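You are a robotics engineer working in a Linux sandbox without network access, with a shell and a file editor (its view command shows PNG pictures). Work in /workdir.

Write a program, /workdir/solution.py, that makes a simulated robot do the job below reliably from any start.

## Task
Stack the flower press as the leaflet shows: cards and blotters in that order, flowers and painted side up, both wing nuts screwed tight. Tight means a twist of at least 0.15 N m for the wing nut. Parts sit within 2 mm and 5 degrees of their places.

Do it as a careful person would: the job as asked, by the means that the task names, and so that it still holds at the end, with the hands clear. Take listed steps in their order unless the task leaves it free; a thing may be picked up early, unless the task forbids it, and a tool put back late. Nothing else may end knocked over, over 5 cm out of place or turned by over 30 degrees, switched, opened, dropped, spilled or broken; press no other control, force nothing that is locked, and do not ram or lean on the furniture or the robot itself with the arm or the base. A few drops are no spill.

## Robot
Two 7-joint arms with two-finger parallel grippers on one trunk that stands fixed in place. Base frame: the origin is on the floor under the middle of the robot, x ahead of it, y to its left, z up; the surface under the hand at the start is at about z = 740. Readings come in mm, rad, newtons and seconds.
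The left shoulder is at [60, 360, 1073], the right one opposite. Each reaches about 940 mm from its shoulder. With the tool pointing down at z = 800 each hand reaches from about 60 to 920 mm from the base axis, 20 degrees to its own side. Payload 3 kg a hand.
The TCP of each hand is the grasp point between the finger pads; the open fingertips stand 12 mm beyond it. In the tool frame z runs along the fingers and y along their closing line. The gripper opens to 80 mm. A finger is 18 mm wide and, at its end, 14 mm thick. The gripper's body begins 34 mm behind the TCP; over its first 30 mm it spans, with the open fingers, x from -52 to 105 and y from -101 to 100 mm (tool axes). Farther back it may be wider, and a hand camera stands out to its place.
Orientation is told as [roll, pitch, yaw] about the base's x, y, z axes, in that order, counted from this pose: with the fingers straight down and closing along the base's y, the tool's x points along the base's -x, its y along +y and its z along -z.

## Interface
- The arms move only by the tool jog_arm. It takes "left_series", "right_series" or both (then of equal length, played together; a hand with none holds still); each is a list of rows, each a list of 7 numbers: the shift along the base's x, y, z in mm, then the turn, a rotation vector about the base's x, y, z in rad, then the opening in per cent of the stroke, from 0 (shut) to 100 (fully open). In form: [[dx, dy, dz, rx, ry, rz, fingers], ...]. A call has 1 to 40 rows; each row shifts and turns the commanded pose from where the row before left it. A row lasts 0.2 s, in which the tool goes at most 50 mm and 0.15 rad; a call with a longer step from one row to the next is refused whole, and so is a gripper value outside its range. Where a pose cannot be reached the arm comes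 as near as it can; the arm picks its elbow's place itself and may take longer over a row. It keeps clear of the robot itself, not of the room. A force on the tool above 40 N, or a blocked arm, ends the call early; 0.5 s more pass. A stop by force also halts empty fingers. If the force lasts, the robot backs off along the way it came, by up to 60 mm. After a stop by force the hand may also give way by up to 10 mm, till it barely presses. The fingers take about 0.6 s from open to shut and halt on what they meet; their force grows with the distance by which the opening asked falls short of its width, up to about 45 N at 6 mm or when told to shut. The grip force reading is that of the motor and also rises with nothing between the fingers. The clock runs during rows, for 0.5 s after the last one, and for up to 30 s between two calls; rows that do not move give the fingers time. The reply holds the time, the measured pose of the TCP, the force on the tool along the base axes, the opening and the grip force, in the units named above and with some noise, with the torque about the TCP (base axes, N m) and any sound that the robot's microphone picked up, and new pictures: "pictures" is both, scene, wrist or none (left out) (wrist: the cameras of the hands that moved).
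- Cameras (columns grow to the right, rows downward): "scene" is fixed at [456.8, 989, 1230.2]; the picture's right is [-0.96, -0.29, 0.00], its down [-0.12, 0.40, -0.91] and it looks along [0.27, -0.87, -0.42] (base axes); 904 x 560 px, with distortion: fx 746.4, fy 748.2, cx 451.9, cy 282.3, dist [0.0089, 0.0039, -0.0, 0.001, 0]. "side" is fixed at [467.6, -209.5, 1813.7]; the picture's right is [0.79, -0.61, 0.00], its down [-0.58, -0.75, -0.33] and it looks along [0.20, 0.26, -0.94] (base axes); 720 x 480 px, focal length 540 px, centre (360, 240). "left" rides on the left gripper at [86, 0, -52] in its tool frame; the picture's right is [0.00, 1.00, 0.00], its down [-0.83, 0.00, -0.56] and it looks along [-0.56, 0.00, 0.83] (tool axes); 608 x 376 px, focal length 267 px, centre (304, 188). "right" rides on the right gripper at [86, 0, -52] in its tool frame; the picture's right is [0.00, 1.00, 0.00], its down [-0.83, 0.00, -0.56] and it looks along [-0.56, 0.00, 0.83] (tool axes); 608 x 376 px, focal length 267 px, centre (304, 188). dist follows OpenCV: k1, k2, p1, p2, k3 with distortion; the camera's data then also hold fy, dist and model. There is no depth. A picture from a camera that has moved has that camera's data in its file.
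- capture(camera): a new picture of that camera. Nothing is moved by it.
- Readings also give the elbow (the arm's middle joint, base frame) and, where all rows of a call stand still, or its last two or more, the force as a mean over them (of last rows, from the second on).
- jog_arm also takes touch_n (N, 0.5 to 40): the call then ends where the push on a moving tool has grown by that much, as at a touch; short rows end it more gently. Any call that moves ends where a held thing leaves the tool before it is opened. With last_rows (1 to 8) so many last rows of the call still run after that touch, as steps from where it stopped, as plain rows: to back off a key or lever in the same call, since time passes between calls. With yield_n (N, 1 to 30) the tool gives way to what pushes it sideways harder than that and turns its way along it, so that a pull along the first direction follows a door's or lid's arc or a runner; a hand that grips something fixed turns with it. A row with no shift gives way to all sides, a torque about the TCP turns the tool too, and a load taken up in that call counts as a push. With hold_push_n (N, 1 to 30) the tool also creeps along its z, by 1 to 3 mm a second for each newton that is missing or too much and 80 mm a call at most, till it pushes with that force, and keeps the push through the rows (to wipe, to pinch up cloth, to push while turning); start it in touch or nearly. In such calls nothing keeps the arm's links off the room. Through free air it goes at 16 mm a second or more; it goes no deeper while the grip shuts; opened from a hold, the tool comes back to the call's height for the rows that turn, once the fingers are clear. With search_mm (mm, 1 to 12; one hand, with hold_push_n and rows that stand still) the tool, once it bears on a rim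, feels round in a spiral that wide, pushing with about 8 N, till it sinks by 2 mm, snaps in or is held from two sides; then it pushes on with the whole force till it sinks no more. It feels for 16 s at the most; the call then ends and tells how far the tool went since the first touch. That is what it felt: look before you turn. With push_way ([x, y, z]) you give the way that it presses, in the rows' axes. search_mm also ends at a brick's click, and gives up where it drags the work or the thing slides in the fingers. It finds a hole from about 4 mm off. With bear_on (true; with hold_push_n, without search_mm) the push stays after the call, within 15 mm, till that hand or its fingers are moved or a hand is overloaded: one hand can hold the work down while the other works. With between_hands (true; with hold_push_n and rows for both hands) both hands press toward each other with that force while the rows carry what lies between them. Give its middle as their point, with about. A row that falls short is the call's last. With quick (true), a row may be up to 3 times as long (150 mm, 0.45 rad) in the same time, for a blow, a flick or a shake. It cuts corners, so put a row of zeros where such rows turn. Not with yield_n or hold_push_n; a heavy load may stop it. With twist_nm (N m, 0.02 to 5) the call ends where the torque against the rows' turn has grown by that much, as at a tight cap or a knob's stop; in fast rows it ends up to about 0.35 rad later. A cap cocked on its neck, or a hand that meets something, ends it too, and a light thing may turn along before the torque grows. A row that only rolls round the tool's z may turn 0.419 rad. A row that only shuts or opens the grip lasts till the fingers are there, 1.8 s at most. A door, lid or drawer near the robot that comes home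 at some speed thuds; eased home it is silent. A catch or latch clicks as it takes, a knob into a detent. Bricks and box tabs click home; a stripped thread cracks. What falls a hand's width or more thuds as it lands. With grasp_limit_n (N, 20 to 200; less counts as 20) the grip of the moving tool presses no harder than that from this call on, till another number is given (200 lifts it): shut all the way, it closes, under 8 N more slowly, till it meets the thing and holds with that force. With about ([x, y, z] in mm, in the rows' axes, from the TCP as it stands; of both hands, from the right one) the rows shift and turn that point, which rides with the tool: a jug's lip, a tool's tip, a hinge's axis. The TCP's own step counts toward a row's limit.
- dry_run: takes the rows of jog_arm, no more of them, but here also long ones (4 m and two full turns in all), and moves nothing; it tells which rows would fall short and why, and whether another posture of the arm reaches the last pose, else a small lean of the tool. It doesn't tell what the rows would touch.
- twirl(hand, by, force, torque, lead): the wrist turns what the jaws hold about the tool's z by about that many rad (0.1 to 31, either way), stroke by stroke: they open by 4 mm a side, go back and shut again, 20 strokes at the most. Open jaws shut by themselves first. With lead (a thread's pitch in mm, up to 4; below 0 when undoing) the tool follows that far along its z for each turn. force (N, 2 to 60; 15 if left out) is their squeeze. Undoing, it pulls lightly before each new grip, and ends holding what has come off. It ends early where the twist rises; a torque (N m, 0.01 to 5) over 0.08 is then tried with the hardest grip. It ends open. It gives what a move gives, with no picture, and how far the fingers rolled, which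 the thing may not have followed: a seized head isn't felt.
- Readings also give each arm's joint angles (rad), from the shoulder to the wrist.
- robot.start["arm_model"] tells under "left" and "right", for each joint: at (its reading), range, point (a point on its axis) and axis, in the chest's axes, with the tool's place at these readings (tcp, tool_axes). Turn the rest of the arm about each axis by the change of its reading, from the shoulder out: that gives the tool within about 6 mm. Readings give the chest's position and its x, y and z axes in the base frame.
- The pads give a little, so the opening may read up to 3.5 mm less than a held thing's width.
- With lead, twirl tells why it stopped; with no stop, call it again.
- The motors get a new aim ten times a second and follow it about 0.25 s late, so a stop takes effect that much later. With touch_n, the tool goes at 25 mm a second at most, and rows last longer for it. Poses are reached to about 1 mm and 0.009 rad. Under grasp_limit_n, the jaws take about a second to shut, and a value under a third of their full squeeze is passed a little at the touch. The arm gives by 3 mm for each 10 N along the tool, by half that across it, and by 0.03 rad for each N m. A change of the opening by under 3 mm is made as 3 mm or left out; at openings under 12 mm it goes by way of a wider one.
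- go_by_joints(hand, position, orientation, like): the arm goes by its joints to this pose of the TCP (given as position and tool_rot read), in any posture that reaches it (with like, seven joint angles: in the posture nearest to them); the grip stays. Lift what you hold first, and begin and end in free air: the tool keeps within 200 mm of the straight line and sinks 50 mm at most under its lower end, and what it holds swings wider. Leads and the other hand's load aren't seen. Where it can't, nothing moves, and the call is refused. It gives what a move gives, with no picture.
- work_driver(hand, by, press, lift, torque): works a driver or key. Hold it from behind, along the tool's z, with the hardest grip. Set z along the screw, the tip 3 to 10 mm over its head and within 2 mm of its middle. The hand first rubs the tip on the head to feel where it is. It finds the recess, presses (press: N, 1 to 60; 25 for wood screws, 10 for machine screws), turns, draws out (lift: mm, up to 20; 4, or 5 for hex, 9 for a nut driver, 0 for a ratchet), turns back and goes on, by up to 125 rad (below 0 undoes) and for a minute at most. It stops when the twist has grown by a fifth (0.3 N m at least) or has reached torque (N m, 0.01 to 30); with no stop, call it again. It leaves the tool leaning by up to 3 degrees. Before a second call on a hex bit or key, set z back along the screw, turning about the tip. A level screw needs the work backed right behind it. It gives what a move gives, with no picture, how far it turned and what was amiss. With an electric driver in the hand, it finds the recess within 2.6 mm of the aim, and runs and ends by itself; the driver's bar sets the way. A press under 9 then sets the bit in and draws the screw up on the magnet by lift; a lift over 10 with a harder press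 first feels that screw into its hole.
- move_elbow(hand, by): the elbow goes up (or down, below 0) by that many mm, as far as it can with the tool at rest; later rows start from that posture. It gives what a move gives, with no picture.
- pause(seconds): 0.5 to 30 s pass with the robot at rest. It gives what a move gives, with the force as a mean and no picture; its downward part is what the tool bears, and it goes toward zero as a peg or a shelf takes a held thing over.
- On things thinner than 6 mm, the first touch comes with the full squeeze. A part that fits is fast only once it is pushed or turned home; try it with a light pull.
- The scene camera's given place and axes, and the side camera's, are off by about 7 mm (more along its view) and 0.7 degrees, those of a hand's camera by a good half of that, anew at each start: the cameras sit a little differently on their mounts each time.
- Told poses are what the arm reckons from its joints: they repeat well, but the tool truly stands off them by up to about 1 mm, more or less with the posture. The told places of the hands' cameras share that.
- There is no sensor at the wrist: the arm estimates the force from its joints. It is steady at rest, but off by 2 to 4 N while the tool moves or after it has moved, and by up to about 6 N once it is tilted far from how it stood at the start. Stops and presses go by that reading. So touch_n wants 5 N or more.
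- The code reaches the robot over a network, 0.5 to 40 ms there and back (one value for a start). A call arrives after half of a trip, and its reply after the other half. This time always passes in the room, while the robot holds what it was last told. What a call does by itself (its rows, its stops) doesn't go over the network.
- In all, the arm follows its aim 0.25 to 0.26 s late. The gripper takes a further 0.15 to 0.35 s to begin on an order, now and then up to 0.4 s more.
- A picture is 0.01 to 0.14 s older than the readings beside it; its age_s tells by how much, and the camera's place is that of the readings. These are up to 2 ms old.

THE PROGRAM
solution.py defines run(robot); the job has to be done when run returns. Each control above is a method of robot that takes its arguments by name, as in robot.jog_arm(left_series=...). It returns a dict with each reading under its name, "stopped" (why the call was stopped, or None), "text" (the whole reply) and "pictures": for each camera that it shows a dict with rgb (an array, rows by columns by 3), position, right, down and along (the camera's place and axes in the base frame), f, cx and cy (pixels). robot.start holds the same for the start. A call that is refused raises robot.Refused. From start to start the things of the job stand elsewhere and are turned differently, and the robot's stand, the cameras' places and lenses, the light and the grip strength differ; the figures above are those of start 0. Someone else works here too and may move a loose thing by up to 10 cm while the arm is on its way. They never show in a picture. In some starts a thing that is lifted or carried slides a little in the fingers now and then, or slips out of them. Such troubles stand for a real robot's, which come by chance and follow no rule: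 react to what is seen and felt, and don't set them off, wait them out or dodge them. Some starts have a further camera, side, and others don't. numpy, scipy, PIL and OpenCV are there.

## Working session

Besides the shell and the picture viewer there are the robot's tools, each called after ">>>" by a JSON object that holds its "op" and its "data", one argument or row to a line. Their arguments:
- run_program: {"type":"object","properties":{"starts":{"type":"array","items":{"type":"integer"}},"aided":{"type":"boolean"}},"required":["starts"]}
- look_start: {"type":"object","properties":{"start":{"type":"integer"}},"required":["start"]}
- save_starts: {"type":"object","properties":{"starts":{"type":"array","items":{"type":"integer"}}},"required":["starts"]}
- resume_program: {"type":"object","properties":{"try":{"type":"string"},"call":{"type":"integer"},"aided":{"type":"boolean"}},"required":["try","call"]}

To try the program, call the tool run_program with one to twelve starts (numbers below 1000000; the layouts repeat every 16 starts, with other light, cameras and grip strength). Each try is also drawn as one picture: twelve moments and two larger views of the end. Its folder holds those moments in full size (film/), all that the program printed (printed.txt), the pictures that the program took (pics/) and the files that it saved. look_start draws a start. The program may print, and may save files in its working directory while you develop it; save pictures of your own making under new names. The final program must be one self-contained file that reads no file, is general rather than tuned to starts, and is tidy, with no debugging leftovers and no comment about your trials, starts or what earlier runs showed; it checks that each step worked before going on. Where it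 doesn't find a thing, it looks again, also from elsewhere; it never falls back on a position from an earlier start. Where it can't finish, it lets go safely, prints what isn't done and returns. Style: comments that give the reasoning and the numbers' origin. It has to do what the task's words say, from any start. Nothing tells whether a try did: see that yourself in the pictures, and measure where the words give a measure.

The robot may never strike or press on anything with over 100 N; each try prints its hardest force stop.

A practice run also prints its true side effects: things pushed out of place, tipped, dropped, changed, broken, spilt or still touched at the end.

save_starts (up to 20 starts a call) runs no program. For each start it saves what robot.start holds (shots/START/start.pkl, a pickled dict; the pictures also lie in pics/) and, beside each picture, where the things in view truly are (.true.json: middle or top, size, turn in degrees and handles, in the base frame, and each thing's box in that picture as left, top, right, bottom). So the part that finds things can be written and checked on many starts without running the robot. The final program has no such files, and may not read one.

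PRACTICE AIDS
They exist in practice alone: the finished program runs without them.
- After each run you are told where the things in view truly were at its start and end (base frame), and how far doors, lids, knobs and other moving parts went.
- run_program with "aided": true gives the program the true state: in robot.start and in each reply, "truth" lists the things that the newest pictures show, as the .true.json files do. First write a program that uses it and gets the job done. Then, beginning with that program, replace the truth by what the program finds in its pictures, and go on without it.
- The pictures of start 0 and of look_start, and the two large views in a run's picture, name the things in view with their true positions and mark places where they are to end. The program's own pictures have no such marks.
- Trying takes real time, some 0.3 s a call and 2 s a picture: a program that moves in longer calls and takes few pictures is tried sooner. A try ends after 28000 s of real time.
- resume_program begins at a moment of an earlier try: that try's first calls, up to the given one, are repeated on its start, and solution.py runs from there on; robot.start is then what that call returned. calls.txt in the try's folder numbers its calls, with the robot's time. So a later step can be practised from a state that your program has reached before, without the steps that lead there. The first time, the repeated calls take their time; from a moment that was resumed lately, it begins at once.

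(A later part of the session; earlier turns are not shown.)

```bash
cd /workdir && cat src/e_nuts.py; cat dev/tail.py; cat dev/x11.py; cat dev/calls.py | head -50; ls runs | tail -30
```

```text
    # ---- the wing nuts

    def may_be_nut(self, spot):
        """Whether a brass-coloured spot is on the table, and not a flower on a sheet."""
        return self.on_table(spot) and not any(
            (abs(into(sheet, spot[:3, 3])[:2]) < (100, 30)).all() for _, sheet in self.sheets)

    def find_nut(self, end):
        """A loose nut's pose, its shape (STANDING or FALLEN), and a view of the table round it."""
        self.nuts.sort(key=lambda nut: apart(nut, self.bolt(end)))
        places = [(*nut[:2, 3], 945) for nut in self.nuts] + list(box((500, 700), (50, 330, -230), (1000,)))
        for x, y, z in places:
            place = pose_at(x, y)
            view = self.look_down(self.nearest_arm(place), min(x - 10, 760), y, z)
            # A nut may have fallen on the top board.  Wood and flowers overlap with one by 0.45 or less.
            fits = [measure_nut(view, spot) for z in (TABLE, self.stack_top) for _, spot in spot_nuts(view, z)
                    if self.is_borne(spot) and self.may_be_nut(spot) and not self.is_fitted(view, spot)]
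            found = [fit for fit in fits if fit[2] > 0.52 and self.is_borne(fit[0])]
            self.nuts = [other for other in self.nuts if apart(other, place) > 1]
            if found:
                nut, shape, _ = max(found, key=lambda fit: fit[2] - min(apart(fit[0], place), 60) / 400)
                self.nuts = [nut] + [other for other in self.nuts if apart(other, nut) > 30]
                return nut, shape, view
        raise Mishap("no loose wing nut is to be seen")

    def is_borne(self, nut):
        """Whether a nut's height suits its place: on the stack within its rim, else on the table."""
        return (abs(into(self.press, nut[:3, 3])[:2]) < (100, 28)).all() == (nut[2, 3] > TABLE)

    def is_fitted(self, view, spot):
        """Whether a brass spot is one of the nuts that are on their bolts already."""
        eye = view.eye[:3, 3]
        ray = apply(spot, (0, 0, 9)) - eye
        fitted = (at_height(self.bolt(end), self.stack_top + 10)[:3, 3] for end in self.tight)
        return any(np.linalg.norm(np.cross(ray, nut - eye)) < 18 * np.linalg.norm(ray) for nut in fitted)

    def nut_grasps(self, nut, arms, opening=OVER_BOSS, height=NUT_GRIP, turns=(0,), leans=(0,)):
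        """(arm, hand pose) for all grasps of the nut that are in reach and hit nothing."""
        for lean in np.radians(leans):
            for turn in np.radians(turns):
                for arm in sorted(arms, key=lambda arm: arm.stretch(nut)):
                    ahead = arm.handy(level(nut) @ pose_at(yaw=turn))
                    for hand in (ahead, ahead @ pose_at(yaw=np.pi)):
                        # A leaning hand takes the nut nearer the fingertips, which keeps those off the table.
                        hand = hand @ pose_at(10 * np.sin(lean), z=height + 2 * abs(lean), pitch=lean)
                        if arm.reaches(hand, -12 * abs(lean)) and self.hand_fits(hand, with_fingers(opening)):
                            yield arm, hand

    def righting_grasps(self, nut, arms):
        """The same for a fallen nut, taken by its wing tips with the camera leaning down over them."""
        hand = nut @ pose_at(-7.5, z=FALLEN_GRIP + 0.8, pitch=-0.25)
        return [(arm, hand) for arm in sorted(arms, key=lambda arm: arm.stretch(hand))
                if arm.reaches(hand) and self.hand_fits(hand, with_fingers(OVER_WINGS))]

    def perch(self, arm):
        """A hand pose, tipped by 75 degrees, that stands such a nut on the top board; or None.

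        Only there is the nut high enough for the hand's body to miss the
        table.  The hand leans sideways to the arm, which lifts the wrist.
        """
        spots = apply(at_height(self.press, self.stack_top), box((0, 20, -20, 40, -40), (0, 14, -14), (0,)))
        turns = sorted(np.r_[-156:-65:6, 66:127:6], key=lambda turn: abs(turn + 110))  # what the wrist allows
        for turn in np.radians(turns):
            for spot in spots:
                hand = pose_at(*spot, arm.bearing(self.press) + arm.sign * turn)
                hand = hand @ pose_at(6, z=17.5, pitch=np.radians(75))
                if (arm.stretch(hand) < REACH - 15 and self.hand_fits(hand, with_fingers(OVER_WINGS))
                        and not self.in_leaflet(apply(hand, (0, 0, WRIST_BACK)), 100)):
                    return hand
        return None

    def room_round(self, nut, views):
        return self.free_room(views, apply(nut, np.r_[circle(22, 0), circle(22, NUT_HEIGHT)]))

    def free_grasp(self, nut, view, opening, grasps):
        """The first of the grasps that leaves room for the open fingers, or (None, None).

        Each miss rules out two more, as a grasp and its reverse put the fingers in the same places.
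        """
        room_at = self.room_round(nut, [view])
        free = ((arm, hand) for arm, hand in grasps
                if nut[2, 3] > TABLE or room_at(finger_points(hand, opening)) > 0)
        return next(islice(free, 2 * self.misses, None), (None, None))

    def stack_hides(self, nut, eye):
        """Whether the stack, or a rim of 12 mm round it, stands between the eye and a nut on the table."""
        ray = np.linspace(eye[:3, 3], apply(nut, (0, 0, 5)), 30)
        sight = into(at_height(self.press, self.stack_top), ray)
        return ((abs(sight[:, :2]) < (112, 42)).all(1) & (sight[:, 2] < 0)).any()

    def take_nut(self, arm, nut, shape, hand, opening):
        """Look at the nut from just above the grasp, correct the grasp by that, and grip."""
        arm.opening = 60.0
        self.travel(arm, at_height(hand, TRAVEL_Z))
        if self.hand_fits(shifted(hand, z=36), with_fingers(arm.opening)):
            arm.go(shifted(hand, z=36), 120)
        if not self.stack_hides(nut, arm.pose @ arm.mount):
            seen, overlap = fit_nut(arm.look(), shape, nut)
            if overlap < 0.45 or apart(seen, nut) > 6:
                raise Mishap("the nut is not where it was")
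            hand = seen @ np.linalg.inv(nut) @ hand
        arm.opening = opening
        arm.go(shifted(hand, z=18), 60, within=0.4)
        self.misses += 1
        if shape is STANDING:
            arm.feel(shifted(arm.pose, z=-18), speed=20)
        else:  # its wing tips lie so low that the fingertips must go down till they touch
            arm.feel(shifted(arm.pose, z=-22), speed=6, force=5)
        if arm.pose[2, 3] > hand[2, 3] + 6:  # there the pads would only pinch its top
            raise Mishap("the fingers have landed on something")
        arm.grip(30)
        if not 8 < arm.width < 37:  # from its boss to the span of its wings, give or take 3 mm
            raise Mishap("the fingers missed the nut")
        self.misses = 0

    def fetch_nut(self, nut, shape, view, wanted):
        """Shift a nut by any grasp that can be had, to a place where wanted(pose) gives a grasp."""
        turns, leans = (0, 15, -15, 90, 30, -30, 75, -75, 45, -45, 60, -60), (0, 8, -8, 16, 22, 28, 32, 36)
        height = NUT_GRIP if shape is STANDING else FALLEN_GRIP
        grasps = self.nut_grasps(nut, self.arms, OVER_WINGS, height, turns, leans)
        arm, hand = self.free_grasp(nut, view, OVER_WINGS, grasps)
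        if arm is None:
            self.misses = 0
            raise Mishap("there is no room to take the nut")
        # The closing pads swing wings that are a little off into line, and else pinch their tips.
        off = wrap(yaw_of(hand) - yaw_of(nut), np.pi)
        held = nut @ pose_at(yaw=off if abs(off) < 0.93 else 0.0)
        room_at = self.room_round(nut, [view, self.look_down(arm, 540, (nut[1, 3] + self.press[1, 3]) / 2)])

        def moved(pose, move):
            """The pose after the nut's move: a shift by x, y, z and a turn."""
            return shifted(nut, *move[:3]) @ pose_at(yaw=move[3]) @ np.linalg.inv(nut) @ pose

        def fits(move):
            return (room_at(nut[None, :3, 3] + move[:3]) > 38
                    and arm.reaches(moved(hand, move))
                    and self.hand_fits(moved(hand, move), with_fingers(ROUND_WINGS))
                    and all(any(wanted(moved(held, move + (x, y, 0, yaw))))
                            for x, y, yaw in box((-8, 8), (-8, 8), (-0.3, 0.3))))

        steps = np.arange(-300, 301, 15.0)
        moves = np.insert(box(steps, steps, (0, 0.8, -0.8)), 2, TABLE - nut[2, 3], axis=1)
        moves = sorted(moves, key=lambda move: np.hypot(*move[:2]) + 150 * abs(move[3]))  # the least first
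        move = next(filter(fits, moves), None)
        if move is None:
            raise Mishap("there is no free place for the nut")
        self.take_nut(arm, nut, shape, hand, OVER_WINGS)
        hand, way = arm.pose, np.linspace(0, move, 20)
        # Where nothing is in the way it skims the table, so that a slip leaves it standing.
        skim = (room_at(nut[:3, 3] + way[:, :3]) > 25
                and all(self.hand_fits(moved(hand, step), with_fingers(arm.width)) for step in way))
        high, there = hand[2, 3] + 5 if skim else TRAVEL_Z, moved(hand, move)
        arm.go(at_height(hand, high), 60)
        arm.go(at_height(there, high), 80)
        arm.go(shifted(there, z=5), 60)
        arm.feel(shifted(there, z=1 if shape is FALLEN else 0), speed=8)  # the fingertips must not scrape
        arm.open(ROUND_WINGS)
        arm.rise()
        self.nuts[0] = there

    def right_nut(self, arm, nut, hand):
        """Stand a fallen nut on the top board.

        The hand turns it back to 20 or 25 degrees from upright; it settles on its flange from up to 45.
        """
        there = self.perch(arm)
        self.take_nut(arm, nut, FALLEN, hand, OVER_WINGS)
        arm.rise(880, 60)
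        arm.go(at_height(there, 880), 120)
        arm.go(shifted(there, z=12), 60, within=0.8)
        arm.feel(shifted(there, z=-3), speed=6, force=5)
        arm.open(OVER_WINGS)
        arm.rise(880)
        self.nuts[0] = there

    def fit_wing_nut(self, end):
        arm = self.nearest_arm(self.bolt(end))
        self.measure_press(arm)
        nut = self.nut_on_bolt(arm, end) if self.lost else None
        if nut is None:
            self.turned = 0.0
            arm = self.bring_nut(end)
            nut = self.nut_on_bolt(arm, end)
        if nut is None:
            raise Mishap("the nut has not stayed on the bolt")
        self.screw_down(arm, nut)

    def bring_nut(self, end):
        """Take a loose nut and start it on the bolt.  Gives the arm that did it."""
        bolt = self.bolt(end)
        arms = [arm for arm in self.arms if arm.stretch(bolt) < REACH - 20] or [self.nearest_arm(bolt)]
        for _ in range(6):
            nut, shape, view = self.find_nut(end)
            if shape is STANDING:
                opening, wanted = OVER_BOSS, partial(self.nut_grasps, arms=arms)
            else:
                able = [arm for arm in self.arms if self.perch(arm) is not None]
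                opening, wanted = OVER_WINGS, partial(self.righting_grasps, arms=able)
            arm, hand = self.free_grasp(nut, view, opening, wanted(nut))
            if arm is None:
                self.fetch_nut(nut, shape, view, wanted)
            elif shape is FALLEN:
                self.right_nut(arm, nut, hand)
            else:
                break
        else:
            raise Mishap("the nut can't be taken squarely")
        self.take_nut(arm, nut, STANDING, hand, OVER_BOSS)
        taken, self.lost = arm.pose, True
        try:
            self.start_nut(arm, end)
        except Mishap:
            if arm.opening == 0 and arm.width > 2:  # still in hand: back to where it stood
                self.travel(arm, at_height(taken, TRAVEL_Z), 150)
                arm.go(shifted(taken, z=12), 80)
                arm.feel(taken)
                arm.open(OVER_BOSS)
            self.nuts[0] = arm.pose
            raise
        del self.nuts[0]
        return arm

    def start_nut(self, arm, end):
        """Set the nut in hand on the bolt's tip and give it its first half turn."""
        # From this yaw either wrist can turn half round, and looking across the arm needs no more reach.
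        over = pose_at(*self.bolt(end)[:3, 3], arm.bearing(self.bolt(end)) + np.pi / 2)
        arm.rise(speed=60)
        self.travel(arm, at_height(over, TRAVEL_Z) @ pose_at(-arm.mount[0, 3] - 22), 150)
        view = arm.look()
        top, quality = fit_outline(view, board_outline(TOP), at_height(self.press, self.stack_top), LYING)
        if quality < 0.55 or apart(top, self.press) > 6:
            raise Mishap("the press is not where it was")
        hole = level(top, BOLT_TOP) @ pose_at(end * BOLT_X)
        tip = scan_bolt(view, hole, 7, 1.0, 1.0)
        over[:3, 3] = (hole[:3, 3] + tip) / 2
        # The jaws centre the nut sideways, so it is likelier to be off along the wings.
        for x, y in ((0, 0), (1.4, 0), (-1.4, 0), (0, 1.3), (0, -1.3), (2.8, 0), (-2.8, 0),
                     (1.4, 1.3), (1.4, -1.3), (-1.4, 1.3), (-1.4, -1.3)):
            hand = over @ pose_at(x, y, NUT_GRIP)
            arm.go(shifted(hand, z=6), 60, within=0.4)
            arm.feel(shifted(arm.pose, z=-12.5), speed=6, force=5)
            if hand[2, 3] - arm.pose[2, 3] > 2.4:  # the bore takes the tip 4 mm deep; a miss stays on top
                break
        else:
            raise Mishap("the nut doesn't go on the bolt")
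        self.turn_nut(arm, np.pi, 0.2, push=6)

    def turn_nut(self, arm, angle, step, push, **options):
        """Turn the nut clockwise, pushing down, and let it go.  Says whether it resisted."""
        if push > 10:
            arm.bear_down(push)
        count, start = int(np.ceil(angle / step)), yaw_of(arm.pose)
        stopped = arm.jog([(0, 0, 0, 0, 0, -angle / count)] * count, hold_push_n=push, **options)
        self.turned += (start - yaw_of(arm.pose) + 0.1) % (2 * np.pi) - 0.1
        arm.open(ROUND_WINGS)
        if not stopped:  # pushing has left the arm's aim too low, by 0.85 mm for each newton
            arm.jog([(0, 0, 0.85 * push, 0, 0, 0)])
        return "torque" in (stopped or "")

    def nut_on_bolt(self, arm, end):
        """The pose of the nut on this bolt, or None."""
        bolt = self.bolt(end)
        arm.opening = 60.0
        self.travel(arm, pose_at(*bolt[:2, 3], TRAVEL_Z, arm.bearing(bolt) - np.pi / 2) @ pose_at(50))
        nut, overlap = fit_nut(arm.look(), STANDING, at_height(bolt, self.nut_foot), ALL_ROUND[:12])
        return nut if overlap > 0.5 and apart(nut, bolt) < 6 else None

    @property
    def nut_foot(self):
        """A nut catches 6 turns, of 1 mm each, over the finished stack."""
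        return self.stack_top + max(6.0 - self.turned / (2 * np.pi), 0.0)

    def screw_down(self, arm, nut):
        """Run the nut down in half turns and tighten it.

        Nothing holds the press but its friction on the table, about 0.6, so near
        the seat the hand bears down with 23 N, which holds 0.8 N m, and turns
        slowly till the twist has grown by 0.35 N m.  That is the 0.15 N m asked
        for and twice the reading's scatter.  Short strokes follow, and three
        more of them must end the same way; or seven more, if the nut has not
        yet had the six turns that bring it to the board.
        """
        middle, wings, stops = arm.bearing(nut), yaw_of(nut), 0
        while self.turned < 18 * np.pi:  # three turns more than it should need
            # The wrist turns from 90 degrees left of the bearing to 90 degrees right of it.
            ahead = (wings - middle + np.radians(70)) % np.pi - np.radians(70)
            hand = pose_at(*nut[:2, 3], self.nut_foot + NUT_GRIP, middle + ahead)
            arm.opening = ROUND_WINGS
            if apart(arm.pose, hand) > 10:
                arm.go(at_height(hand, TRAVEL_Z))
            else:
                arm.roll_back(hand)
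            arm.go(hand, 60, within=0.7)
            near_seat = self.turned > 8.3 * np.pi  # under two turns to go
            arm.grip(200 if near_seat else 30)
            if abs(arm.width - 11.2) > 3:  # the boss is 11.8 mm wide, and the pads give a little
                raise Mishap("the fingers missed the nut's boss")
            angle, step = (0.5, 0.06) if stops else (min(ahead + np.pi / 2, np.pi), 0.08)
            if near_seat:
                resisted = self.turn_nut(arm, angle, step, push=23, twist_nm=0.35)
            else:
                resisted = self.turn_nut(arm, angle, 0.2, push=6)
            stops = stops + 1 if resisted else max(stops - 1, 0)
            if stops >= (4 if self.turned > 12.2 * np.pi else 8):
                arm.rise()
                return
            wings = yaw_of(arm.pose) + 0.08 * resisted  # a tight nut lags behind the soft pads
        raise Trouble("a wing nut turns without getting tight")

    def leave(self):
        """Let go of whatever is held and draw the hand back, high over the table's near edge."""
        if self.busy is not None:
            self.let_go()
            self.look_down(self.busy, 480, 0 if self.press is None else self.press[1, 3])


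def run(robot):
    job = Job(robot)
    try:
        job.run()
        print("The press is stacked and both wing nuts are tight.")
    except Exception as why:  # whatever went wrong, the hand must still let go and get clear
        left = [board.name for board in ORDER[len(job.stack) - 1:]] + ["wing nut"] * (2 - len(job.tight))
        print(f"Stopped: {why}.  Not done: {', '.join(left)}.")
    try:
        job.leave()
    except (Mishap, robot.Refused) as why:
        print(f"The hand could not be taken away: {why}.")


# ---- development harness (not part of the final program)
import pickle, traceback, time as _time
_run = run
import builtins
_T = []
def print(*a):
    line = ' '.join(map(str, a)); _T.append(line)
    if not line.startswith(('[', '  ')): builtins.print(line[:400] if 'Traceback' not in line and 'File' not in line else line)
def _ps(p): return None if p is None else '(%.1f,%.1f,%.1f y%.1f t%.1f)' % (*p[:3, 3], np.degrees(yaw_of(p)), np.degrees(tilt_of(p)))
class _Rec:
    def __init__(s, r): s.r = r; s.start = r.start; s.Refused = r.Refused; s.log = [('start', {}, s.strip(r.start))]; s.t = 0
    def strip(s, x):
        x = dict(x); x['pictures'] = {k: {**v, 'rgb': cv2.imencode('.png', v['rgb'])[1] if 0 else None} for k, v in (x.get('pictures') or {}).items()}; return x
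    def __getattr__(s, n):
        def call(**kw):
            x = getattr(s.r, n)(**kw); s.log.append((n, kw, s.strip(x))); s.t = x.get('time_s', s.t); return x
        return call
def _trace(owner, name, fmt):
    f = owner[name] if isinstance(owner, dict) else getattr(owner, name)
    def g(*a, **k):
        r = f(*a, **k); print('[%d t%.0f] %s %s' % (len(_R.log) - 1, _R.t, name, fmt(r, *a))); return r
    owner.__setitem__(name, g) if isinstance(owner, dict) else setattr(owner, name, g)
_G = globals()
_M = {}; _Q = {}
_trace(_G, 'calibrate', lambda r, arm, *a: '%s %.2f %s' % (arm.side, r, _M.__setitem__(arm.side, arm.mount) or arm.mount[:3, 3].round(1)))
_trace(_G, 'measure_board', lambda r, v, b, g: '%s %s' % (b.name, _ps(r)))
_trace(_G, 'measure_held', lambda r, v, b, h: '%s was %s' % (_ps(r), _ps(h)))
_trace(_G, 'measure_stack', lambda r, v, b, g: '%s %s %s' % (v.arm.side, b.name, _ps(r)))
_trace(_G, 'measure_nut', lambda r, *a: '%s %s q%.2f' % (_ps(r[0]), 'up' if r[1] is STANDING else 'FALLEN', r[2]))
_trace(Job, 'right_nut', lambda r, j, *a: _ps(j.nuts[-1]))
_trace(Job, 'survey', lambda r, j: 'press %s leaflet %s sheets %d nuts %s' % (j.press is not None and _ps(j.press), j.leaflet is not None and _ps(j.leaflet), len(j.sheets), [n[:2, 3].round().tolist() for n in j.nuts]))
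_trace(Job, 'choose_site', lambda r, *a: r is not None and _ps(r))
_trace(Job, 'find_leaning', lambda r, j, *a: r is not None and '%s %s' % (_ps(r), into(j.press, r[:3, 3]).round()))
def _conf(r, view, board, pose):
    again, quality = fit_outline(view, board_outline(board), pose, LEANING, (6, 4, 2.5, 2))
    return '%s %s q%.2f h%.2f d%.1f' % (r, _ps(pose), quality, quality_of(view, holes_outline(board), again), np.linalg.norm((again - pose)[:3, 3]))
_trace(_G, 'is_confirmed', _conf)
_trace(Job, 'lay_flat', lambda r, *a: _ps(r))
_trace(_G, 'shows_flowers', lambda r, *a: r)
_trace(Job, 'drag_clear', lambda r, j, *a: '%s lean %.1f' % (_ps(r), tilt_of(j.busy.pose)))
_trace(Job, 'free_grips', lambda r, *a: [round(g[0, 3]) for g in r])
_trace(Job, 'nut_on_bolt', lambda r, j, *a: '%s turned %.1f' % (_ps(r), j.turned / np.pi))
_trace(Job, 'turn_nut', lambda r, j, arm, *a: '%s turned %.2f %s %s' % (r, j.turned / np.pi, arm.pose[:3, 3].round(1), arm.force))
_trace(Job, 'draw_in', lambda r, *a: _ps(r))
_trace(Job, 'fetch_nut', lambda r, j, *a: _ps(j.nuts[-1]))
Job.inspect.__defaults__ = (measure_board,)
_S = []; _retry = Job.retry
def _snap(j, what, step, *a):
    import copy
    _S.append(dict(call=len(_R.log) - 1, what=what, busy=j.busy and j.busy.side, arms=[(x.mount, x.opening) for x in j.arms],
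                   state=copy.deepcopy({k: v for k, v in vars(j).items() if k not in ('left', 'right', 'arms', 'busy', 'sheets', 'sheet', 'stack')}),
                   sheets=[(b.name, p) for b, p in j.sheets], stack=len(j.stack)))
    print('[%d t%.0f] STEP %s' % (len(_R.log) - 1, _R.t, what))
    return _retry(j, what, step, *a)
Job.retry = _snap
def _restore(robot, S):
    start = dict(robot.start)
    for side in ('left', 'right'):
        r = robot.capture(camera=side); start.setdefault('pictures', {})[side] = r['pictures'][side]
    robot.start = start
    for side, q in (('left', [0.124, 0.131, 0.099, 1.888, -0.014, 1.122, 0.227]), ('right', [0.04, -0.009, 0.01, 2.327, 0.0, 0.824, 0.051])): _Q[side] = q
    j = Job(robot); robot.start = {**start, **{s + '_joint angles': q for s, q in _Q.items()}}; vars(j).update(S['state']); j.busy = max(j.arms, key=lambda a: a.pose[0, 3] - abs(a.pose[1, 3]))
    for x, (m, o) in zip(j.arms, S['arms']): x.mount, x.opening = m, o; _M[x.side] = m
    j.sheets = [[[b for b in ORDER if b.name == n][0], p] for n, p in S['sheets']]; j.stack = [BASE, *ORDER][:S['stack']]
    return j
def run(robot):
    global _R
    _R = _Rec(robot)
    try: _run(_R)
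    except Exception: print(traceback.format_exc()[-1500:])
    print('END t=%.0f calls=%d' % (_R.t, len(_R.log)))
    open('trace.txt', 'w').write('\n'.join(_T) + '\n')
    pickle.dump(_R.log, open('log.pkl', 'wb')); pickle.dump(_M, open('mounts.pkl', 'wb')); pickle.dump(_S, open('snaps.pkl', 'wb'))

import random
_done = set()
def _truth():
    _R.capture(camera='scene')
    T = _R.log[-1][2].get('truth') or []
    return T['things'] if isinstance(T, dict) else T
def _near(j, board, T, at):
    T = [t for t in T if board.name in t['name'] and not (t['centre'][2] < j.stack_top and apart(pose_at(*t['centre']), j.press) < 6 and t['tilt'] < 3)]
    return min(T, key=lambda t: np.hypot(*(np.array(t['centre'][:2]) - at[:2, 3])), default=None)
def _say(j, t):
    return t and 'at %s z%.0f yaw %.0f tilt %s' % (into(j.press, t['centre'])[:2].round().tolist(), t['centre'][2], np.degrees(wrap(np.radians(t['yaw']) - yaw_of(j.press), np.pi)), t['tilt'])
_thread = Job.thread
def _t(j, arm, board):
    k = len(j.stack)
    if k in _done or k not in _WHICH: return _thread(j, arm, board)
    _done.add(k)
    f = _rnd.uniform(-1, 1); a, d, yaw = _rnd.uniform(-20, 20), 28 * f * abs(f), _rnd.uniform(-0.08, 0.08)
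    over = at_height(arm.handy(j.press) @ pose_at(a, d, yaw=yaw) @ np.linalg.inv(j.held), CARRY_Z)
    share = _SHARE(_rnd)
    if share < 1:
        rows = arm.rows_to(over, 150); rows = rows[:max(1, int(round(share * len(rows))))]; arm.jog(rows)
    else: j.travel(arm, over, 150)
    arm.open(80); arm.jog(np.zeros((4, 6))); at = arm.pose; n = len(_R.log) - 1
    print('DROP', n, k, board.name[:5], 's%.1f d%.0f' % (share, d), _say(j, _near(j, board, _truth(), at)))
    raise Mishap('slip')
Job.thread = _t
_print = print
def print(*a):
    if not str(a[0]).endswith(': slip.'): _print(*a)
def _run(robot):
    global _rnd
    _rnd = random.Random(str(robot.start['left_position']) + _SEED); _done.clear()
    j = Job(robot); j.survey(); j.retry('base', j.settle_base)
    try:
        for board in ORDER[:max(_WHICH + _FOOL)]: j.lay(board)
    except Trouble as why: print('TROUBLE', why)
    j.leave()
import pickle,sys,numpy as np
L=pickle.load(open('/workdir/runs/%s/log.pkl'%sys.argv[1],'rb'))
want=sys.argv[4:] 
for n in range(int(sys.argv[2]),min(int(sys.argv[3]),len(L))):
    name,kw,r=L[n]; T=r.get('truth') or []; T=T['things'] if isinstance(T,dict) else T
    tr=[(t['centre'],t['yaw'],t['tilt']) for t in T if any(w in t['name'] for w in want)]
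    if name!='jog_arm': print(n,name,tr); continue
    h='left' if 'left_series' in kw else 'right'; s=np.array(kw[h+'_series'])
    print(n,h[0],len(s),s[:,:6].sum(0).round(1)[[0,1,2,5]].tolist(),int(s[-1,6]),[v for k,v in kw.items() if 'series' not in k],r[h+'_position'],r[h+'_tool_rot'][2],'F',r[h+'_contact_force'],'tw',r[h+'_wrist_torque'][2],'w',r[h+'_grip_width'],(r['stopped'] or '')[:18],str(tr).replace('.0','')[1:-1])
059_start245024
059_start290882
059_start38505
059_start399789
059_start439414
059_start515491
059_start607039
059_start652043
059_start658641
059_start819140
059_start98702
060_start0
060_start10
060_start13
060_start4
060_start6
060_start7
061_start13
061_start6
061_start7
062_start0
062_start10
062_start15
062_start4
062_start6
063_start11
063_start14
063_start15
063_start4
063_start8
```

```bash
cd /workdir && grep -n "DROP 137" -A40 runs/063_start4/trace.txt | cut -c1-170 | head -60; echo ------; grep -h is_confirmed runs/063_*/trace.txt | cut -c1-120
```

```text
32:DROP 137 2 pansy s1.0 d-25 at [3.0, -79.0] z741 yaw 4 tilt 180
33-[141 t215] measure_stack right pansy blotter None
34-[146 t228] find_leaning False
35-[148 t233] measure_board pansy blotter None
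36-[152 t240] measure_board pansy blotter (691.5,225.4,743.0 y-60.9 t0.2)
37-[152 t240] free_grips []
38-[154 t242] free_grips [-18, 40, -45, 80]
39-[154 t242] free_grips [-18, 40, 80]
40-[154 t242] free_grips [-18, 40, 80]
41-[154 t242] free_grips [-18, 40, 80]
42-[154 t242] free_grips [-18, 40, 80]
43-[154 t242] free_grips [40]
44-[154 t242] free_grips [40]
45-[154 t242] free_grips [40]
46-[154 t242] free_grips []
47-[154 t242] free_grips []
48-[154 t242] free_grips []
49-[154 t242] free_grips []
50-[154 t242] free_grips []
51-[154 t242] free_grips []
52-[154 t242] free_grips []
53-[154 t242] free_grips []
54-[154 t242] free_grips []
55-[154 t242] free_grips []
56-[154 t242] free_grips []
57-[154 t242] free_grips []
58-[154 t242] free_grips [-18]
59-[154 t242] free_grips [-18, -45]
60-[154 t242] free_grips [-18, -45]
61-[154 t242] free_grips [-18, -45]
62-[159 t256] drag_clear (726.8,190.1,743.0 y-60.9 t0.0) lean 0.0
63-[161 t258] measure_board pansy blotter (722.3,196.7,743.0 y-61.1 t0.1)
64-[163 t259] measure_board pansy blotter (722.3,196.9,742.8 y-61.0 t0.1)
65-[163 t259] free_grips [-18, -45]
66-Trying again to lay the pansy blotter: the left arm can't get there.
67-[189 t293] measure_board pansy blotter None
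68-[194 t305] measure_board pansy blotter (748.0,21.4,751.8 y-87.1 t4.6)
69-[194 t305] free_grips [-18, 40, -45]
70-Trying again to lay the pansy blotter: the left arm can't get there.
71-[221 t338] measure_board pansy blotter (760.1,-63.2,756.9 y87.7 t8.2)
72-[221 t338] free_grips [-12, -45, -80]
------
[60 t113] is_confirmed False (674.7,-107.4,768.9 y-175.3 t87.5) q0.79 h0.79 d12.6
[121 t218] is_confirmed True (658.7,-88.0,754.1 y170.0 t27.6) q1.00 h1.00 d0.8
[207 t359] is_confirmed False (659.3,-92.8,759.5 y169.8 t29.1) q0.85 h0.88 d6.7
[207 t359] is_confirmed False (659.5,-92.9,759.2 y169.7 t29.3) q0.85 h0.88 d6.9
[324 t546] is_confirmed True (629.8,-57.6,787.9 y170.2 t63.0) q1.00 h1.00 d0.6
[384 t650] is_confirmed True (639.4,-19.5,757.7 y-6.8 t84.4) q0.94 h0.88 d2.0
[393 t663] is_confirmed True (666.9,-14.4,760.7 y-10.4 t41.7) q1.00 h1.00 d2.6
[58 t99] is_confirmed True (544.9,132.6,759.5 y178.5 t84.5) q0.93 h1.00 d1.5
[123 t207] is_confirmed False (567.9,137.4,758.6 y-176.9 t90.6) q0.77 h0.61 d16.0
[230 t428] is_confirmed True (537.7,197.4,760.3 y-4.0 t30.3) q0.92 h0.85 d2.2
[244 t455] is_confirmed False (509.4,130.8,767.8 y173.8 t94.5) q0.69 h0.23 d3.3
[391 t680] is_confirmed False (541.7,188.6,766.6 y-2.2 t91.8) q0.81 h0.80 d11.3
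[458 t783] is_confirmed False (521.0,147.6,791.0 y176.6 t49.7) q0.64 h0.85 d5.2
[513 t866] is_confirmed False (528.3,130.9,762.7 y178.3 t90.5) q0.87 h0.92 d4.1
[517 t874] is_confirmed True (516.7,200.0,761.1 y-3.5 t45.2) q0.96 h0.88 d0.5
[74 t131] is_confirmed True (686.1,-24.2,754.8 y-2.3 t23.2) q0.99 h1.00 d2.1
[215 t371] is_confirmed False (655.0,-38.5,785.9 y-0.8 t45.2) q0.89 h0.92 d4.2
[112 t183] is_confirmed True (619.7,62.6,782.2 y-104.3 t63.0) q1.00 h1.00 d0.7
[169 t267] is_confirmed False (647.7,65.9,764.0 y-104.0 t25.8) q0.99 h1.00 d8.4
[255 t405] is_confirmed True (562.1,72.4,755.0 y76.0 t31.0) q1.00 h1.00 d1.1
[336 t540] is_confirmed False (636.8,61.1,778.5 y-102.8 t93.3) q0.76 h0.58 d13.8
[355 t578] is_confirmed False (666.1,62.8,752.2 y-104.5 t16.3) q0.74 h0.64 d0.3
[427 t696] is_confirmed True (552.9,58.3,757.4 y75.8 t35.0) q1.00 h1.00 d0.8
```

```bash
cd /workdir && sed -n 1,330p src/b_vision.py
```

```text
# ------------------------------------------------------------------- pictures

def sample(image, uv, outside=None):
    """The image's values at the places uv, an array of rows x columns x 2."""
    border = cv2.BORDER_REPLICATE if outside is None else cv2.BORDER_CONSTANT
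    return cv2.remap(image, uv.astype(np.float32), None, cv2.INTER_LINEAR,
                     borderMode=border, borderValue=outside or 0)


def fill(mask, uv, value):
    """Paint the convex hull of the points uv, to a sixteenth of a pixel."""
    hull = cv2.convexHull(np.round(np.clip(uv, -2000, 4000) * 16).astype(np.int32))
    cv2.fillConvexPoly(mask, hull, value, shift=4)


class View:
    """A hand camera's picture, with the hand's pose when it was taken."""

    def __init__(self, arm, picture):
        self.arm, self.hand, self.opening = arm, arm.pose, arm.width
        self.focal = picture["f"]
        self.centre = np.array([picture["cx"], picture["cy"]]) - 0.5  # in pixel indices
        self.rgb = cv2.GaussianBlur(picture["rgb"].astype(np.float32), (0, 0), 0.7)

    @property
    def eye(self):
        return self.hand @ self.arm.mount

    def project(self, points, eye=None):
        seen = into(self.eye if eye is None else eye, points)
        return seen[..., :2] / np.maximum(seen[..., 2:], 1.0) * self.focal + self.centre

    def unproject(self, uv, z):
        """The point at height z that is seen at uv."""
        ray = self.eye[:3, :3] @ np.r_[(np.asarray(uv) - self.centre) / self.focal, 1.0]
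        return self.eye[:3, 3] + ray * (z - self.eye[2, 3]) / min(ray[2], -1e-3)

    @cached_property
    def clear(self):
        """1 where the picture shows the room, 0 on the fingers and at its rim."""
        mask = np.zeros(self.rgb.shape[:2], np.uint8)
        mask[2:-2, 2:-2] = 1
        half = self.opening / 2
        finger = np.r_[box((-12, 12), (half - 1, half + 18), (-14, 14)),
                       box((-14, 14), (half + 8, half + 32), (30,))]
        for side in (1, -1):
            fill(mask, self.project(apply(self.hand, finger * (1, side, 1))), 0)
        return mask.astype(np.float32)

    @cached_property
    def tone(self):
        """Each pixel's log(R/G), log(G/B) and log(G), less the table's."""
        red, green, blue = np.moveaxis(np.log(self.rgb + 4), 2, 0)
        tone = np.dstack([red - green, green - blue, green])
        pixels = tone[::4, ::4][self.clear[::4, ::4] > 0]
        pixels = pixels[pixels[:, 2] > np.percentile(pixels[:, 2], 25)]
        # The table is the commonest hue near a warm white: a mean shift finds it.
        white = np.array([0.04, 0.12])
        for spread in (0.10, 0.07, 0.05, 0.04, 0.04, 0.04):
            weight = np.exp(-0.5 * ((pixels[:, :2] - white) ** 2).sum(1) / spread ** 2) + 1e-12
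            white = weight @ pixels[:, :2] / weight.sum()
        bright = np.percentile(pixels[weight > 0.3 * weight.max(), 2], 75)
        return tone - np.float32([*white, bright])

    def likeness(self, colour):
        """From 0 to 1, how well each pixel has that colour."""
        low, high = np.float32(COLOURS[colour]).T
        inside = np.minimum(self.tone - low, high - self.tone) / np.float32([0.05, 0.06, 0.15])
        return np.clip(inside.min(2) + 0.5, 0, 1)

    def edges(self, points, tangents, reach):
        """Look up to reach pixels to either side of an outline for its edge.

        Gives where the edge is seen, the outline's normal there, and whether
        an edge was seen at all.  Of two edges the nearer one is favoured.
        """
        uv = self.project(points)
        along = self.project(points + 0.1 * tangents) - uv
        along /= np.linalg.norm(along, axis=1, keepdims=True) + 1e-9
        normal = along[:, ::-1] * (1, -1)
        steps = np.arange(-reach - 1, reach + 1.01, 0.5)
        lines = uv[:, None] + normal[:, None] * steps[:, None]
        profile = sum(sample(self.rgb, lines + k * along[:, None]) for k in (-1, 0, 1)) / 3
        slope = np.linalg.norm(profile[:, 2:] - profile[:, :-2], axis=2)
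        steps = steps[1:-1]
        best = (slope * np.exp(-0.5 * (steps / reach) ** 2)).argmax(1).clip(1, len(steps) - 2)
        before, peak, after = (slope[np.arange(len(uv)), best + k] for k in (-1, 0, 1))
        vertex = (before - after) / np.minimum(before - 2 * peak + after, -1e-3)
        found = uv + normal * (steps[best] + 0.25 * vertex.clip(-2, 2))[:, None]
        return found, normal, peak > 4  # the grain alone gives slopes of 1 to 3

    def shows(self, points):
        return sample(self.clear, self.project(points)[None], outside=0.0)[0] > 0.99


class Plan:
    """A rectangle of a level plane, seen from above as rows (x) and columns (y)."""

    def __init__(self, x, y, half_x, half_y, cell):
        self.cell, self.corner = cell, np.array([x - half_x, y - half_y])
        steps = [np.arange(0, 2 * half + cell, cell) for half in (half_x, half_y)]
        self.xy = np.stack(np.meshgrid(*steps, indexing="ij"), 2) + self.corner

    def of(self, view, image, z, unseen):
        """What the image shows at height z; the value unseen where it shows nothing."""
        uv = view.project(np.dstack([self.xy, np.full(self.xy.shape[:2], z)]))
        seen = sample(view.clear, uv, outside=0.0)
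        return sample(image, uv) * seen + np.float32(unseen) * (1 - seen)

    def index(self, points):
        """Column and row of points of the base frame."""
        return ((points[..., :2] - self.corner) / self.cell)[..., ::-1]

    def match(self, image, pattern, size, yaws, least):
        """Places (score, x, y, yaw), best first, where the image is like the pattern.

        pattern(u, v) gives where the colour should be and where it shouldn't;
        the score is the colour's share in the first less that in the second.
        """
        steps = np.arange(-(size // self.cell), size // self.cell + 1) * self.cell
        x, y = np.meshgrid(steps, steps, indexing="ij")
        best, turn = np.full(image.shape, -1.0, np.float32), np.zeros(image.shape)
        for yaw in yaws:
            on, off = pattern(x * np.cos(yaw) + y * np.sin(yaw), y * np.cos(yaw) - x * np.sin(yaw))
            score = cv2.filter2D(image, -1, np.float32(on / on.sum() - off / off.sum()))
            turn[score > best] = yaw
            best = np.maximum(best, score)
        peaks = (best >= cv2.dilate(best, np.ones((21, 21)))) & (best > least)
        return sorted(((best[i, j], *self.xy[i, j], turn[i, j]) for i, j in np.argwhere(peaks)),
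                      reverse=True)


def whole_table():
    """All that the hands can reach, and the leaflet behind it."""
    return Plan(700, 160, 360, 600, 3.0)


def around(pose):
    return Plan(*pose[:2, 3], 160, 160, 2.0)


# ------------------------------------------------------- finding things by colour

def spot_boards(view, board, z, plan, yaws=np.radians(np.arange(0, 180, 3))):
    """(score, pose), best first, of rectangles of the board's size and colour.

    Only a band on either side of the rim counts, so the flowers don't.
    """
    def rim(u, v):
        out = np.maximum(abs(u) - board.length / 2, abs(v) - board.width / 2)
        return (-9 < out) & (out < -1), (2 < out) & (out < 8)

    image = plan.of(view, view.likeness(board.colour), z, unseen=0.4)
    return [(score, pose_at(x, y, z, yaw))
            for score, x, y, yaw in plan.match(image, rim, 116, yaws, least=0.4)]


def spot_leaflet(view, top_boards):
    """The middle of the leaflet's lower edge, x pointing into it; None if it isn't seen."""
    def drawings(u, v):
        out = np.min([np.hypot((u - back) / 18, (v - left) / 34) for back, left in DRAWINGS], axis=0)
        return np.exp(-out ** 2), (abs(u - 35) < 55) & (abs(v) < 205) & (out > 1.8)

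    green = view.likeness("green")
    for pose in top_boards:  # as green as its drawings
        fill(green, view.project(apply(pose, box((-120, 120), (-48, 48), (0,)))), 0)
    plan, z = Plan(930, 160, 270, 600, 3.0), TABLE + DRAWINGS_HEIGHT
    # From afar the drawings' red flowers blur into their green, but stay as dark.
    dark = np.float32(np.interp(view.tone[..., 2], (-0.6, -0.25), (1, 0)))
    near_green = cv2.dilate(plan.of(view, green, z, unseen=0.0), np.ones((17, 17)))
    image = plan.of(view, dark, z, unseen=0.0) * near_green
    for _, x, y, yaw in plan.match(image, drawings, 225, np.radians(np.arange(-26, 27)), least=0.5):
        return pose_at(x, y, TABLE, yaw)
    return None


def spot_nuts(view, z=TABLE):
    """(score, pose), best first, of brass spots as big as a nut at height z.

    Wood in the shade comes up to a yellowness of 1.1 or so; the nuts have 1.25
    to 2.2.  In a lamp's glare they are as pale as wood; such a spot must be
    wholly in view, lest it be the end of a rail.
    """
    found, inner = [], cv2.erode(view.clear, np.ones((5, 5))) > 0
    for colour in ("brass", "glare"):
        count, labels, stats, middles = cv2.connectedComponentsWithStats(
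            np.uint8(view.likeness(colour) * view.clear > 0.5))
        for k in range(1, count):
            point = view.unproject(middles[k], z + 9)
            scale = into(view.eye, point)[2] / view.focal  # mm per pixel
            area, span = stats[k, cv2.CC_STAT_AREA] * scale ** 2, stats[k, 2:4].max() * scale
            if 90 < area < 800 and span < 60:  # a nut's outline holds 250 to 450 mm2
                yellow, whole = view.tone[labels == k, 1], inner[labels == k].all()
                if yellow.mean() > 1.15 or (colour == "glare" and yellow.max() > 0.7 and whole):
                    found.append((yellow.mean(), pose_at(*point[:2], z)))
    return sorted(found, key=lambda spot: -spot[0])


# ------------------------------------------------- measuring things by outline

# How far a guess may be off, in a part's x, y, z, yaw, pitch and roll.
LYING = np.array([4, 4, 1.0, 0.04, 0.004, 0.004])    # level, at a known height
ANYHOW = np.array([6, 6, 8.0, 0.06, 0.08, 0.04])     # after a fall
LEANING = np.array([3, 2, 2.0, 0.02, 0.01, 0.05])    # on a long edge
IN_HAND = np.array([4, 0.6, 3.0, 0.01, 0.06, 0.01])  # the jaws leave only x, z and pitch free


def board_outline(board):
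    """The edges of a board's top face, as rows of (point, tangent) for an eye in its axes.

    A side face that shows beside an edge would bias it, so such edges are
    left out, unless the face looks narrower than slack.
    """
    half_x, half_y = board.length / 2, board.width / 2
    z = -0.7 if board.thick > 5 else 0.0  # the wooden boards' edges are eased

    def outline(eye, slack=0.0):
        rows, slant = [], eye[2] / board.thick
        for side in (1, -1):
            if eye[1] * side < half_y + 4 + slack * slant:
                rows += [(x, side * half_y, z, 1, 0, 0) for x in np.linspace(-90, 90, 30)]
            if eye[0] * side < half_x + 4 + slack * slant:
                rows += [(side * half_x, y, z, 0, 1, 0) for y in np.linspace(-22, 22, 12)]
            for x, y, _ in () if board is BASE else circle(1.0, 0.0):
                hole = np.array([side * BOLT_X, 0.0])
                if (hole - eye[:2]) @ (x, y) < (0.15 + slack) * slant:
                    rows.append((hole[0] + HOLE_R * x, HOLE_R * y, 0, -y, x, 0))
        return np.array(rows, float)
    return outline


def holes_outline(board):
    def outline(eye, slack):
        rows = board_outline(board)(eye, slack)
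        return rows[(abs(rows[:, 1]) < 5) & (abs(rows[:, 0]) < 90)]
    return outline


def bolt_outline(shaft):
    """A bolt's outline from its tip down by shaft mm, with the flat inside its chamfer."""
    def outline(eye):
        away = np.arctan2(-eye[1], -eye[0])
        rows = []
        if np.hypot(*eye[:2]) < eye[2]:  # seen from the side, the flat is too thin to tell
            rows += [(1.95 * x, 1.95 * y, 0, -y, x, 0) for x, y, _ in circle(1.0, 0.0)]
        radius = BOLT_R - 0.15  # the thread's valleys make it look that much thinner
        for angle in away + np.linspace(-1.4, 1.4, 13):
            x, y = np.cos(angle), np.sin(angle)
            rows.append((radius * x, radius * y, -1, -y, x, 0))
        for angle in (away - np.pi / 2, away + np.pi / 2):
            rows += [(radius * np.cos(angle), radius * np.sin(angle), -z, 0, 0, 1)
                     for z in np.linspace(2, shaft, 8)]
        return np.array(rows, float)
    return outline


def trace(view, outline, pose, reach):
    """The outline's points in view, where their edges are seen, and how many are in view."""
    # A rough search takes all the edges that it can get, lest it mistake one rim of a hole for the other.
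    rows = outline(into(pose, view.eye[:3, 3]), slack=max(reach - 4, 0) / 3)
    rows = rows[view.shows(apply(pose, rows[:, :3]))]
    if len(rows) < 8:
        return np.empty((0, 3)), np.empty((0, 2)), np.empty((0, 2)), 1
    found, normal, seen = view.edges(apply(pose, rows[:, :3]), rows[:, 3:] @ pose[:3, :3].T, reach)
    return rows[seen, :3], found[seen], normal[seen], len(rows)


def misfit(view, traced, pose, eye=None):
    """How many pixels each traced edge lies off the outline at this pose."""
    points, found, normal, _ = traced
    return ((view.project(apply(pose, points), eye) - found) * normal).sum(1)


def quality_of(view, outline, pose):
    """The share of the outline that has an edge within a pixel or so.

    It is over 0.8 for a true pose and mostly under 0.5 for a false one.
    """
    traced = trace(view, outline, pose, 1.5)
    return (abs(misfit(view, traced, pose)) < 1.1).sum() / traced[3]


def fit_outline(view, outline, guess, spread, reaches=(10, 6, 4, 2.5, 2)):
    """The pose near guess that puts the outline on the picture's edges, and its quality.

    spread tells how far the guess may be off in its x, y, z, yaw, pitch and roll.
    """
    step = np.zeros(6)
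    for reach in reaches:
        traced = trace(view, outline, guess @ pose_at(*step * spread), reach)
        step = least_squares(
            lambda s: np.r_[misfit(view, traced, guess @ pose_at(*s * spread)), 0.5 * s],
            step, loss="soft_l1", f_scale=max(0.4, reach / 6), max_nfev=20).x
    pose = guess @ pose_at(*step * spread)
    return pose, quality_of(view, outline, pose)


def scan(view, parts, guess, reach_x, reach_y, reach_yaw=0.0, weigh=np.sqrt):
    """Try all level poses within reach of guess; gives the one with the sharpest outline.

    parts are (outline, its place on the thing).  Unlike a fit, this isn't
    led astray by a stronger edge close beside the true one.
    """
    rows = np.concatenate([outline(into(guess, view.eye[:3, 3]) - place) + np.r_[place, 0, 0, 0]
                           for outline, place in parts])
    moves = box(*(np.linspace(-reach, reach, 2 * round(reach / step) + 1)
                  for reach, step in ((reach_x, 0.15), (reach_y, 0.15), (reach_yaw, 0.002))))
    # The turns are small enough to be taken as shifts.
    points = rows[:, :3] + moves[:, None] * (1, 1, 0) + moves[:, None, 2:] * np.cross((0, 0, 1), rows[:, :3])
    uv = view.project(apply(guess, points))
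    along = view.project(apply(guess, points + 0.1 * rows[:, 3:])) - uv
    normal = along[..., ::-1] * (1, -1) / (np.linalg.norm(along, axis=2, keepdims=True) + 1e-9)
    slope = np.linalg.norm(sample(view.rgb, uv + normal) - sample(view.rgb, uv - normal), axis=2)
    x, y, yaw = moves[(weigh(slope) * view.shows(apply(guess, rows[:, :3]))).sum(1).argmax()]
    return guess @ pose_at(x, y, yaw=yaw)


def scan_bolt(view, guess, shaft, reach_x, reach_y):
    """A bolt's tip.  Strong edges count little more than plain ones, or the hole's black gap would win."""
    return scan(view, [(bolt_outline(shaft), np.zeros(3))], guess, reach_x, reach_y,
                weigh=lambda slope: slope / (slope + 9))[:3, 3]


def redness(view, pose):
    """How red a wooden rectangle is for its yellowness: 0.27 for the base, 0.34 for a card.

    Shade makes both redder and yellower, along curves that the logarithm makes level.
    """
    points = apply(pose, box(np.linspace(-65, 65, 14), np.linspace(-18, 18, 7), (0,)))
    red, yellow, _ = np.median(sample(view.tone, view.project(points)[None])[0], axis=0)
```

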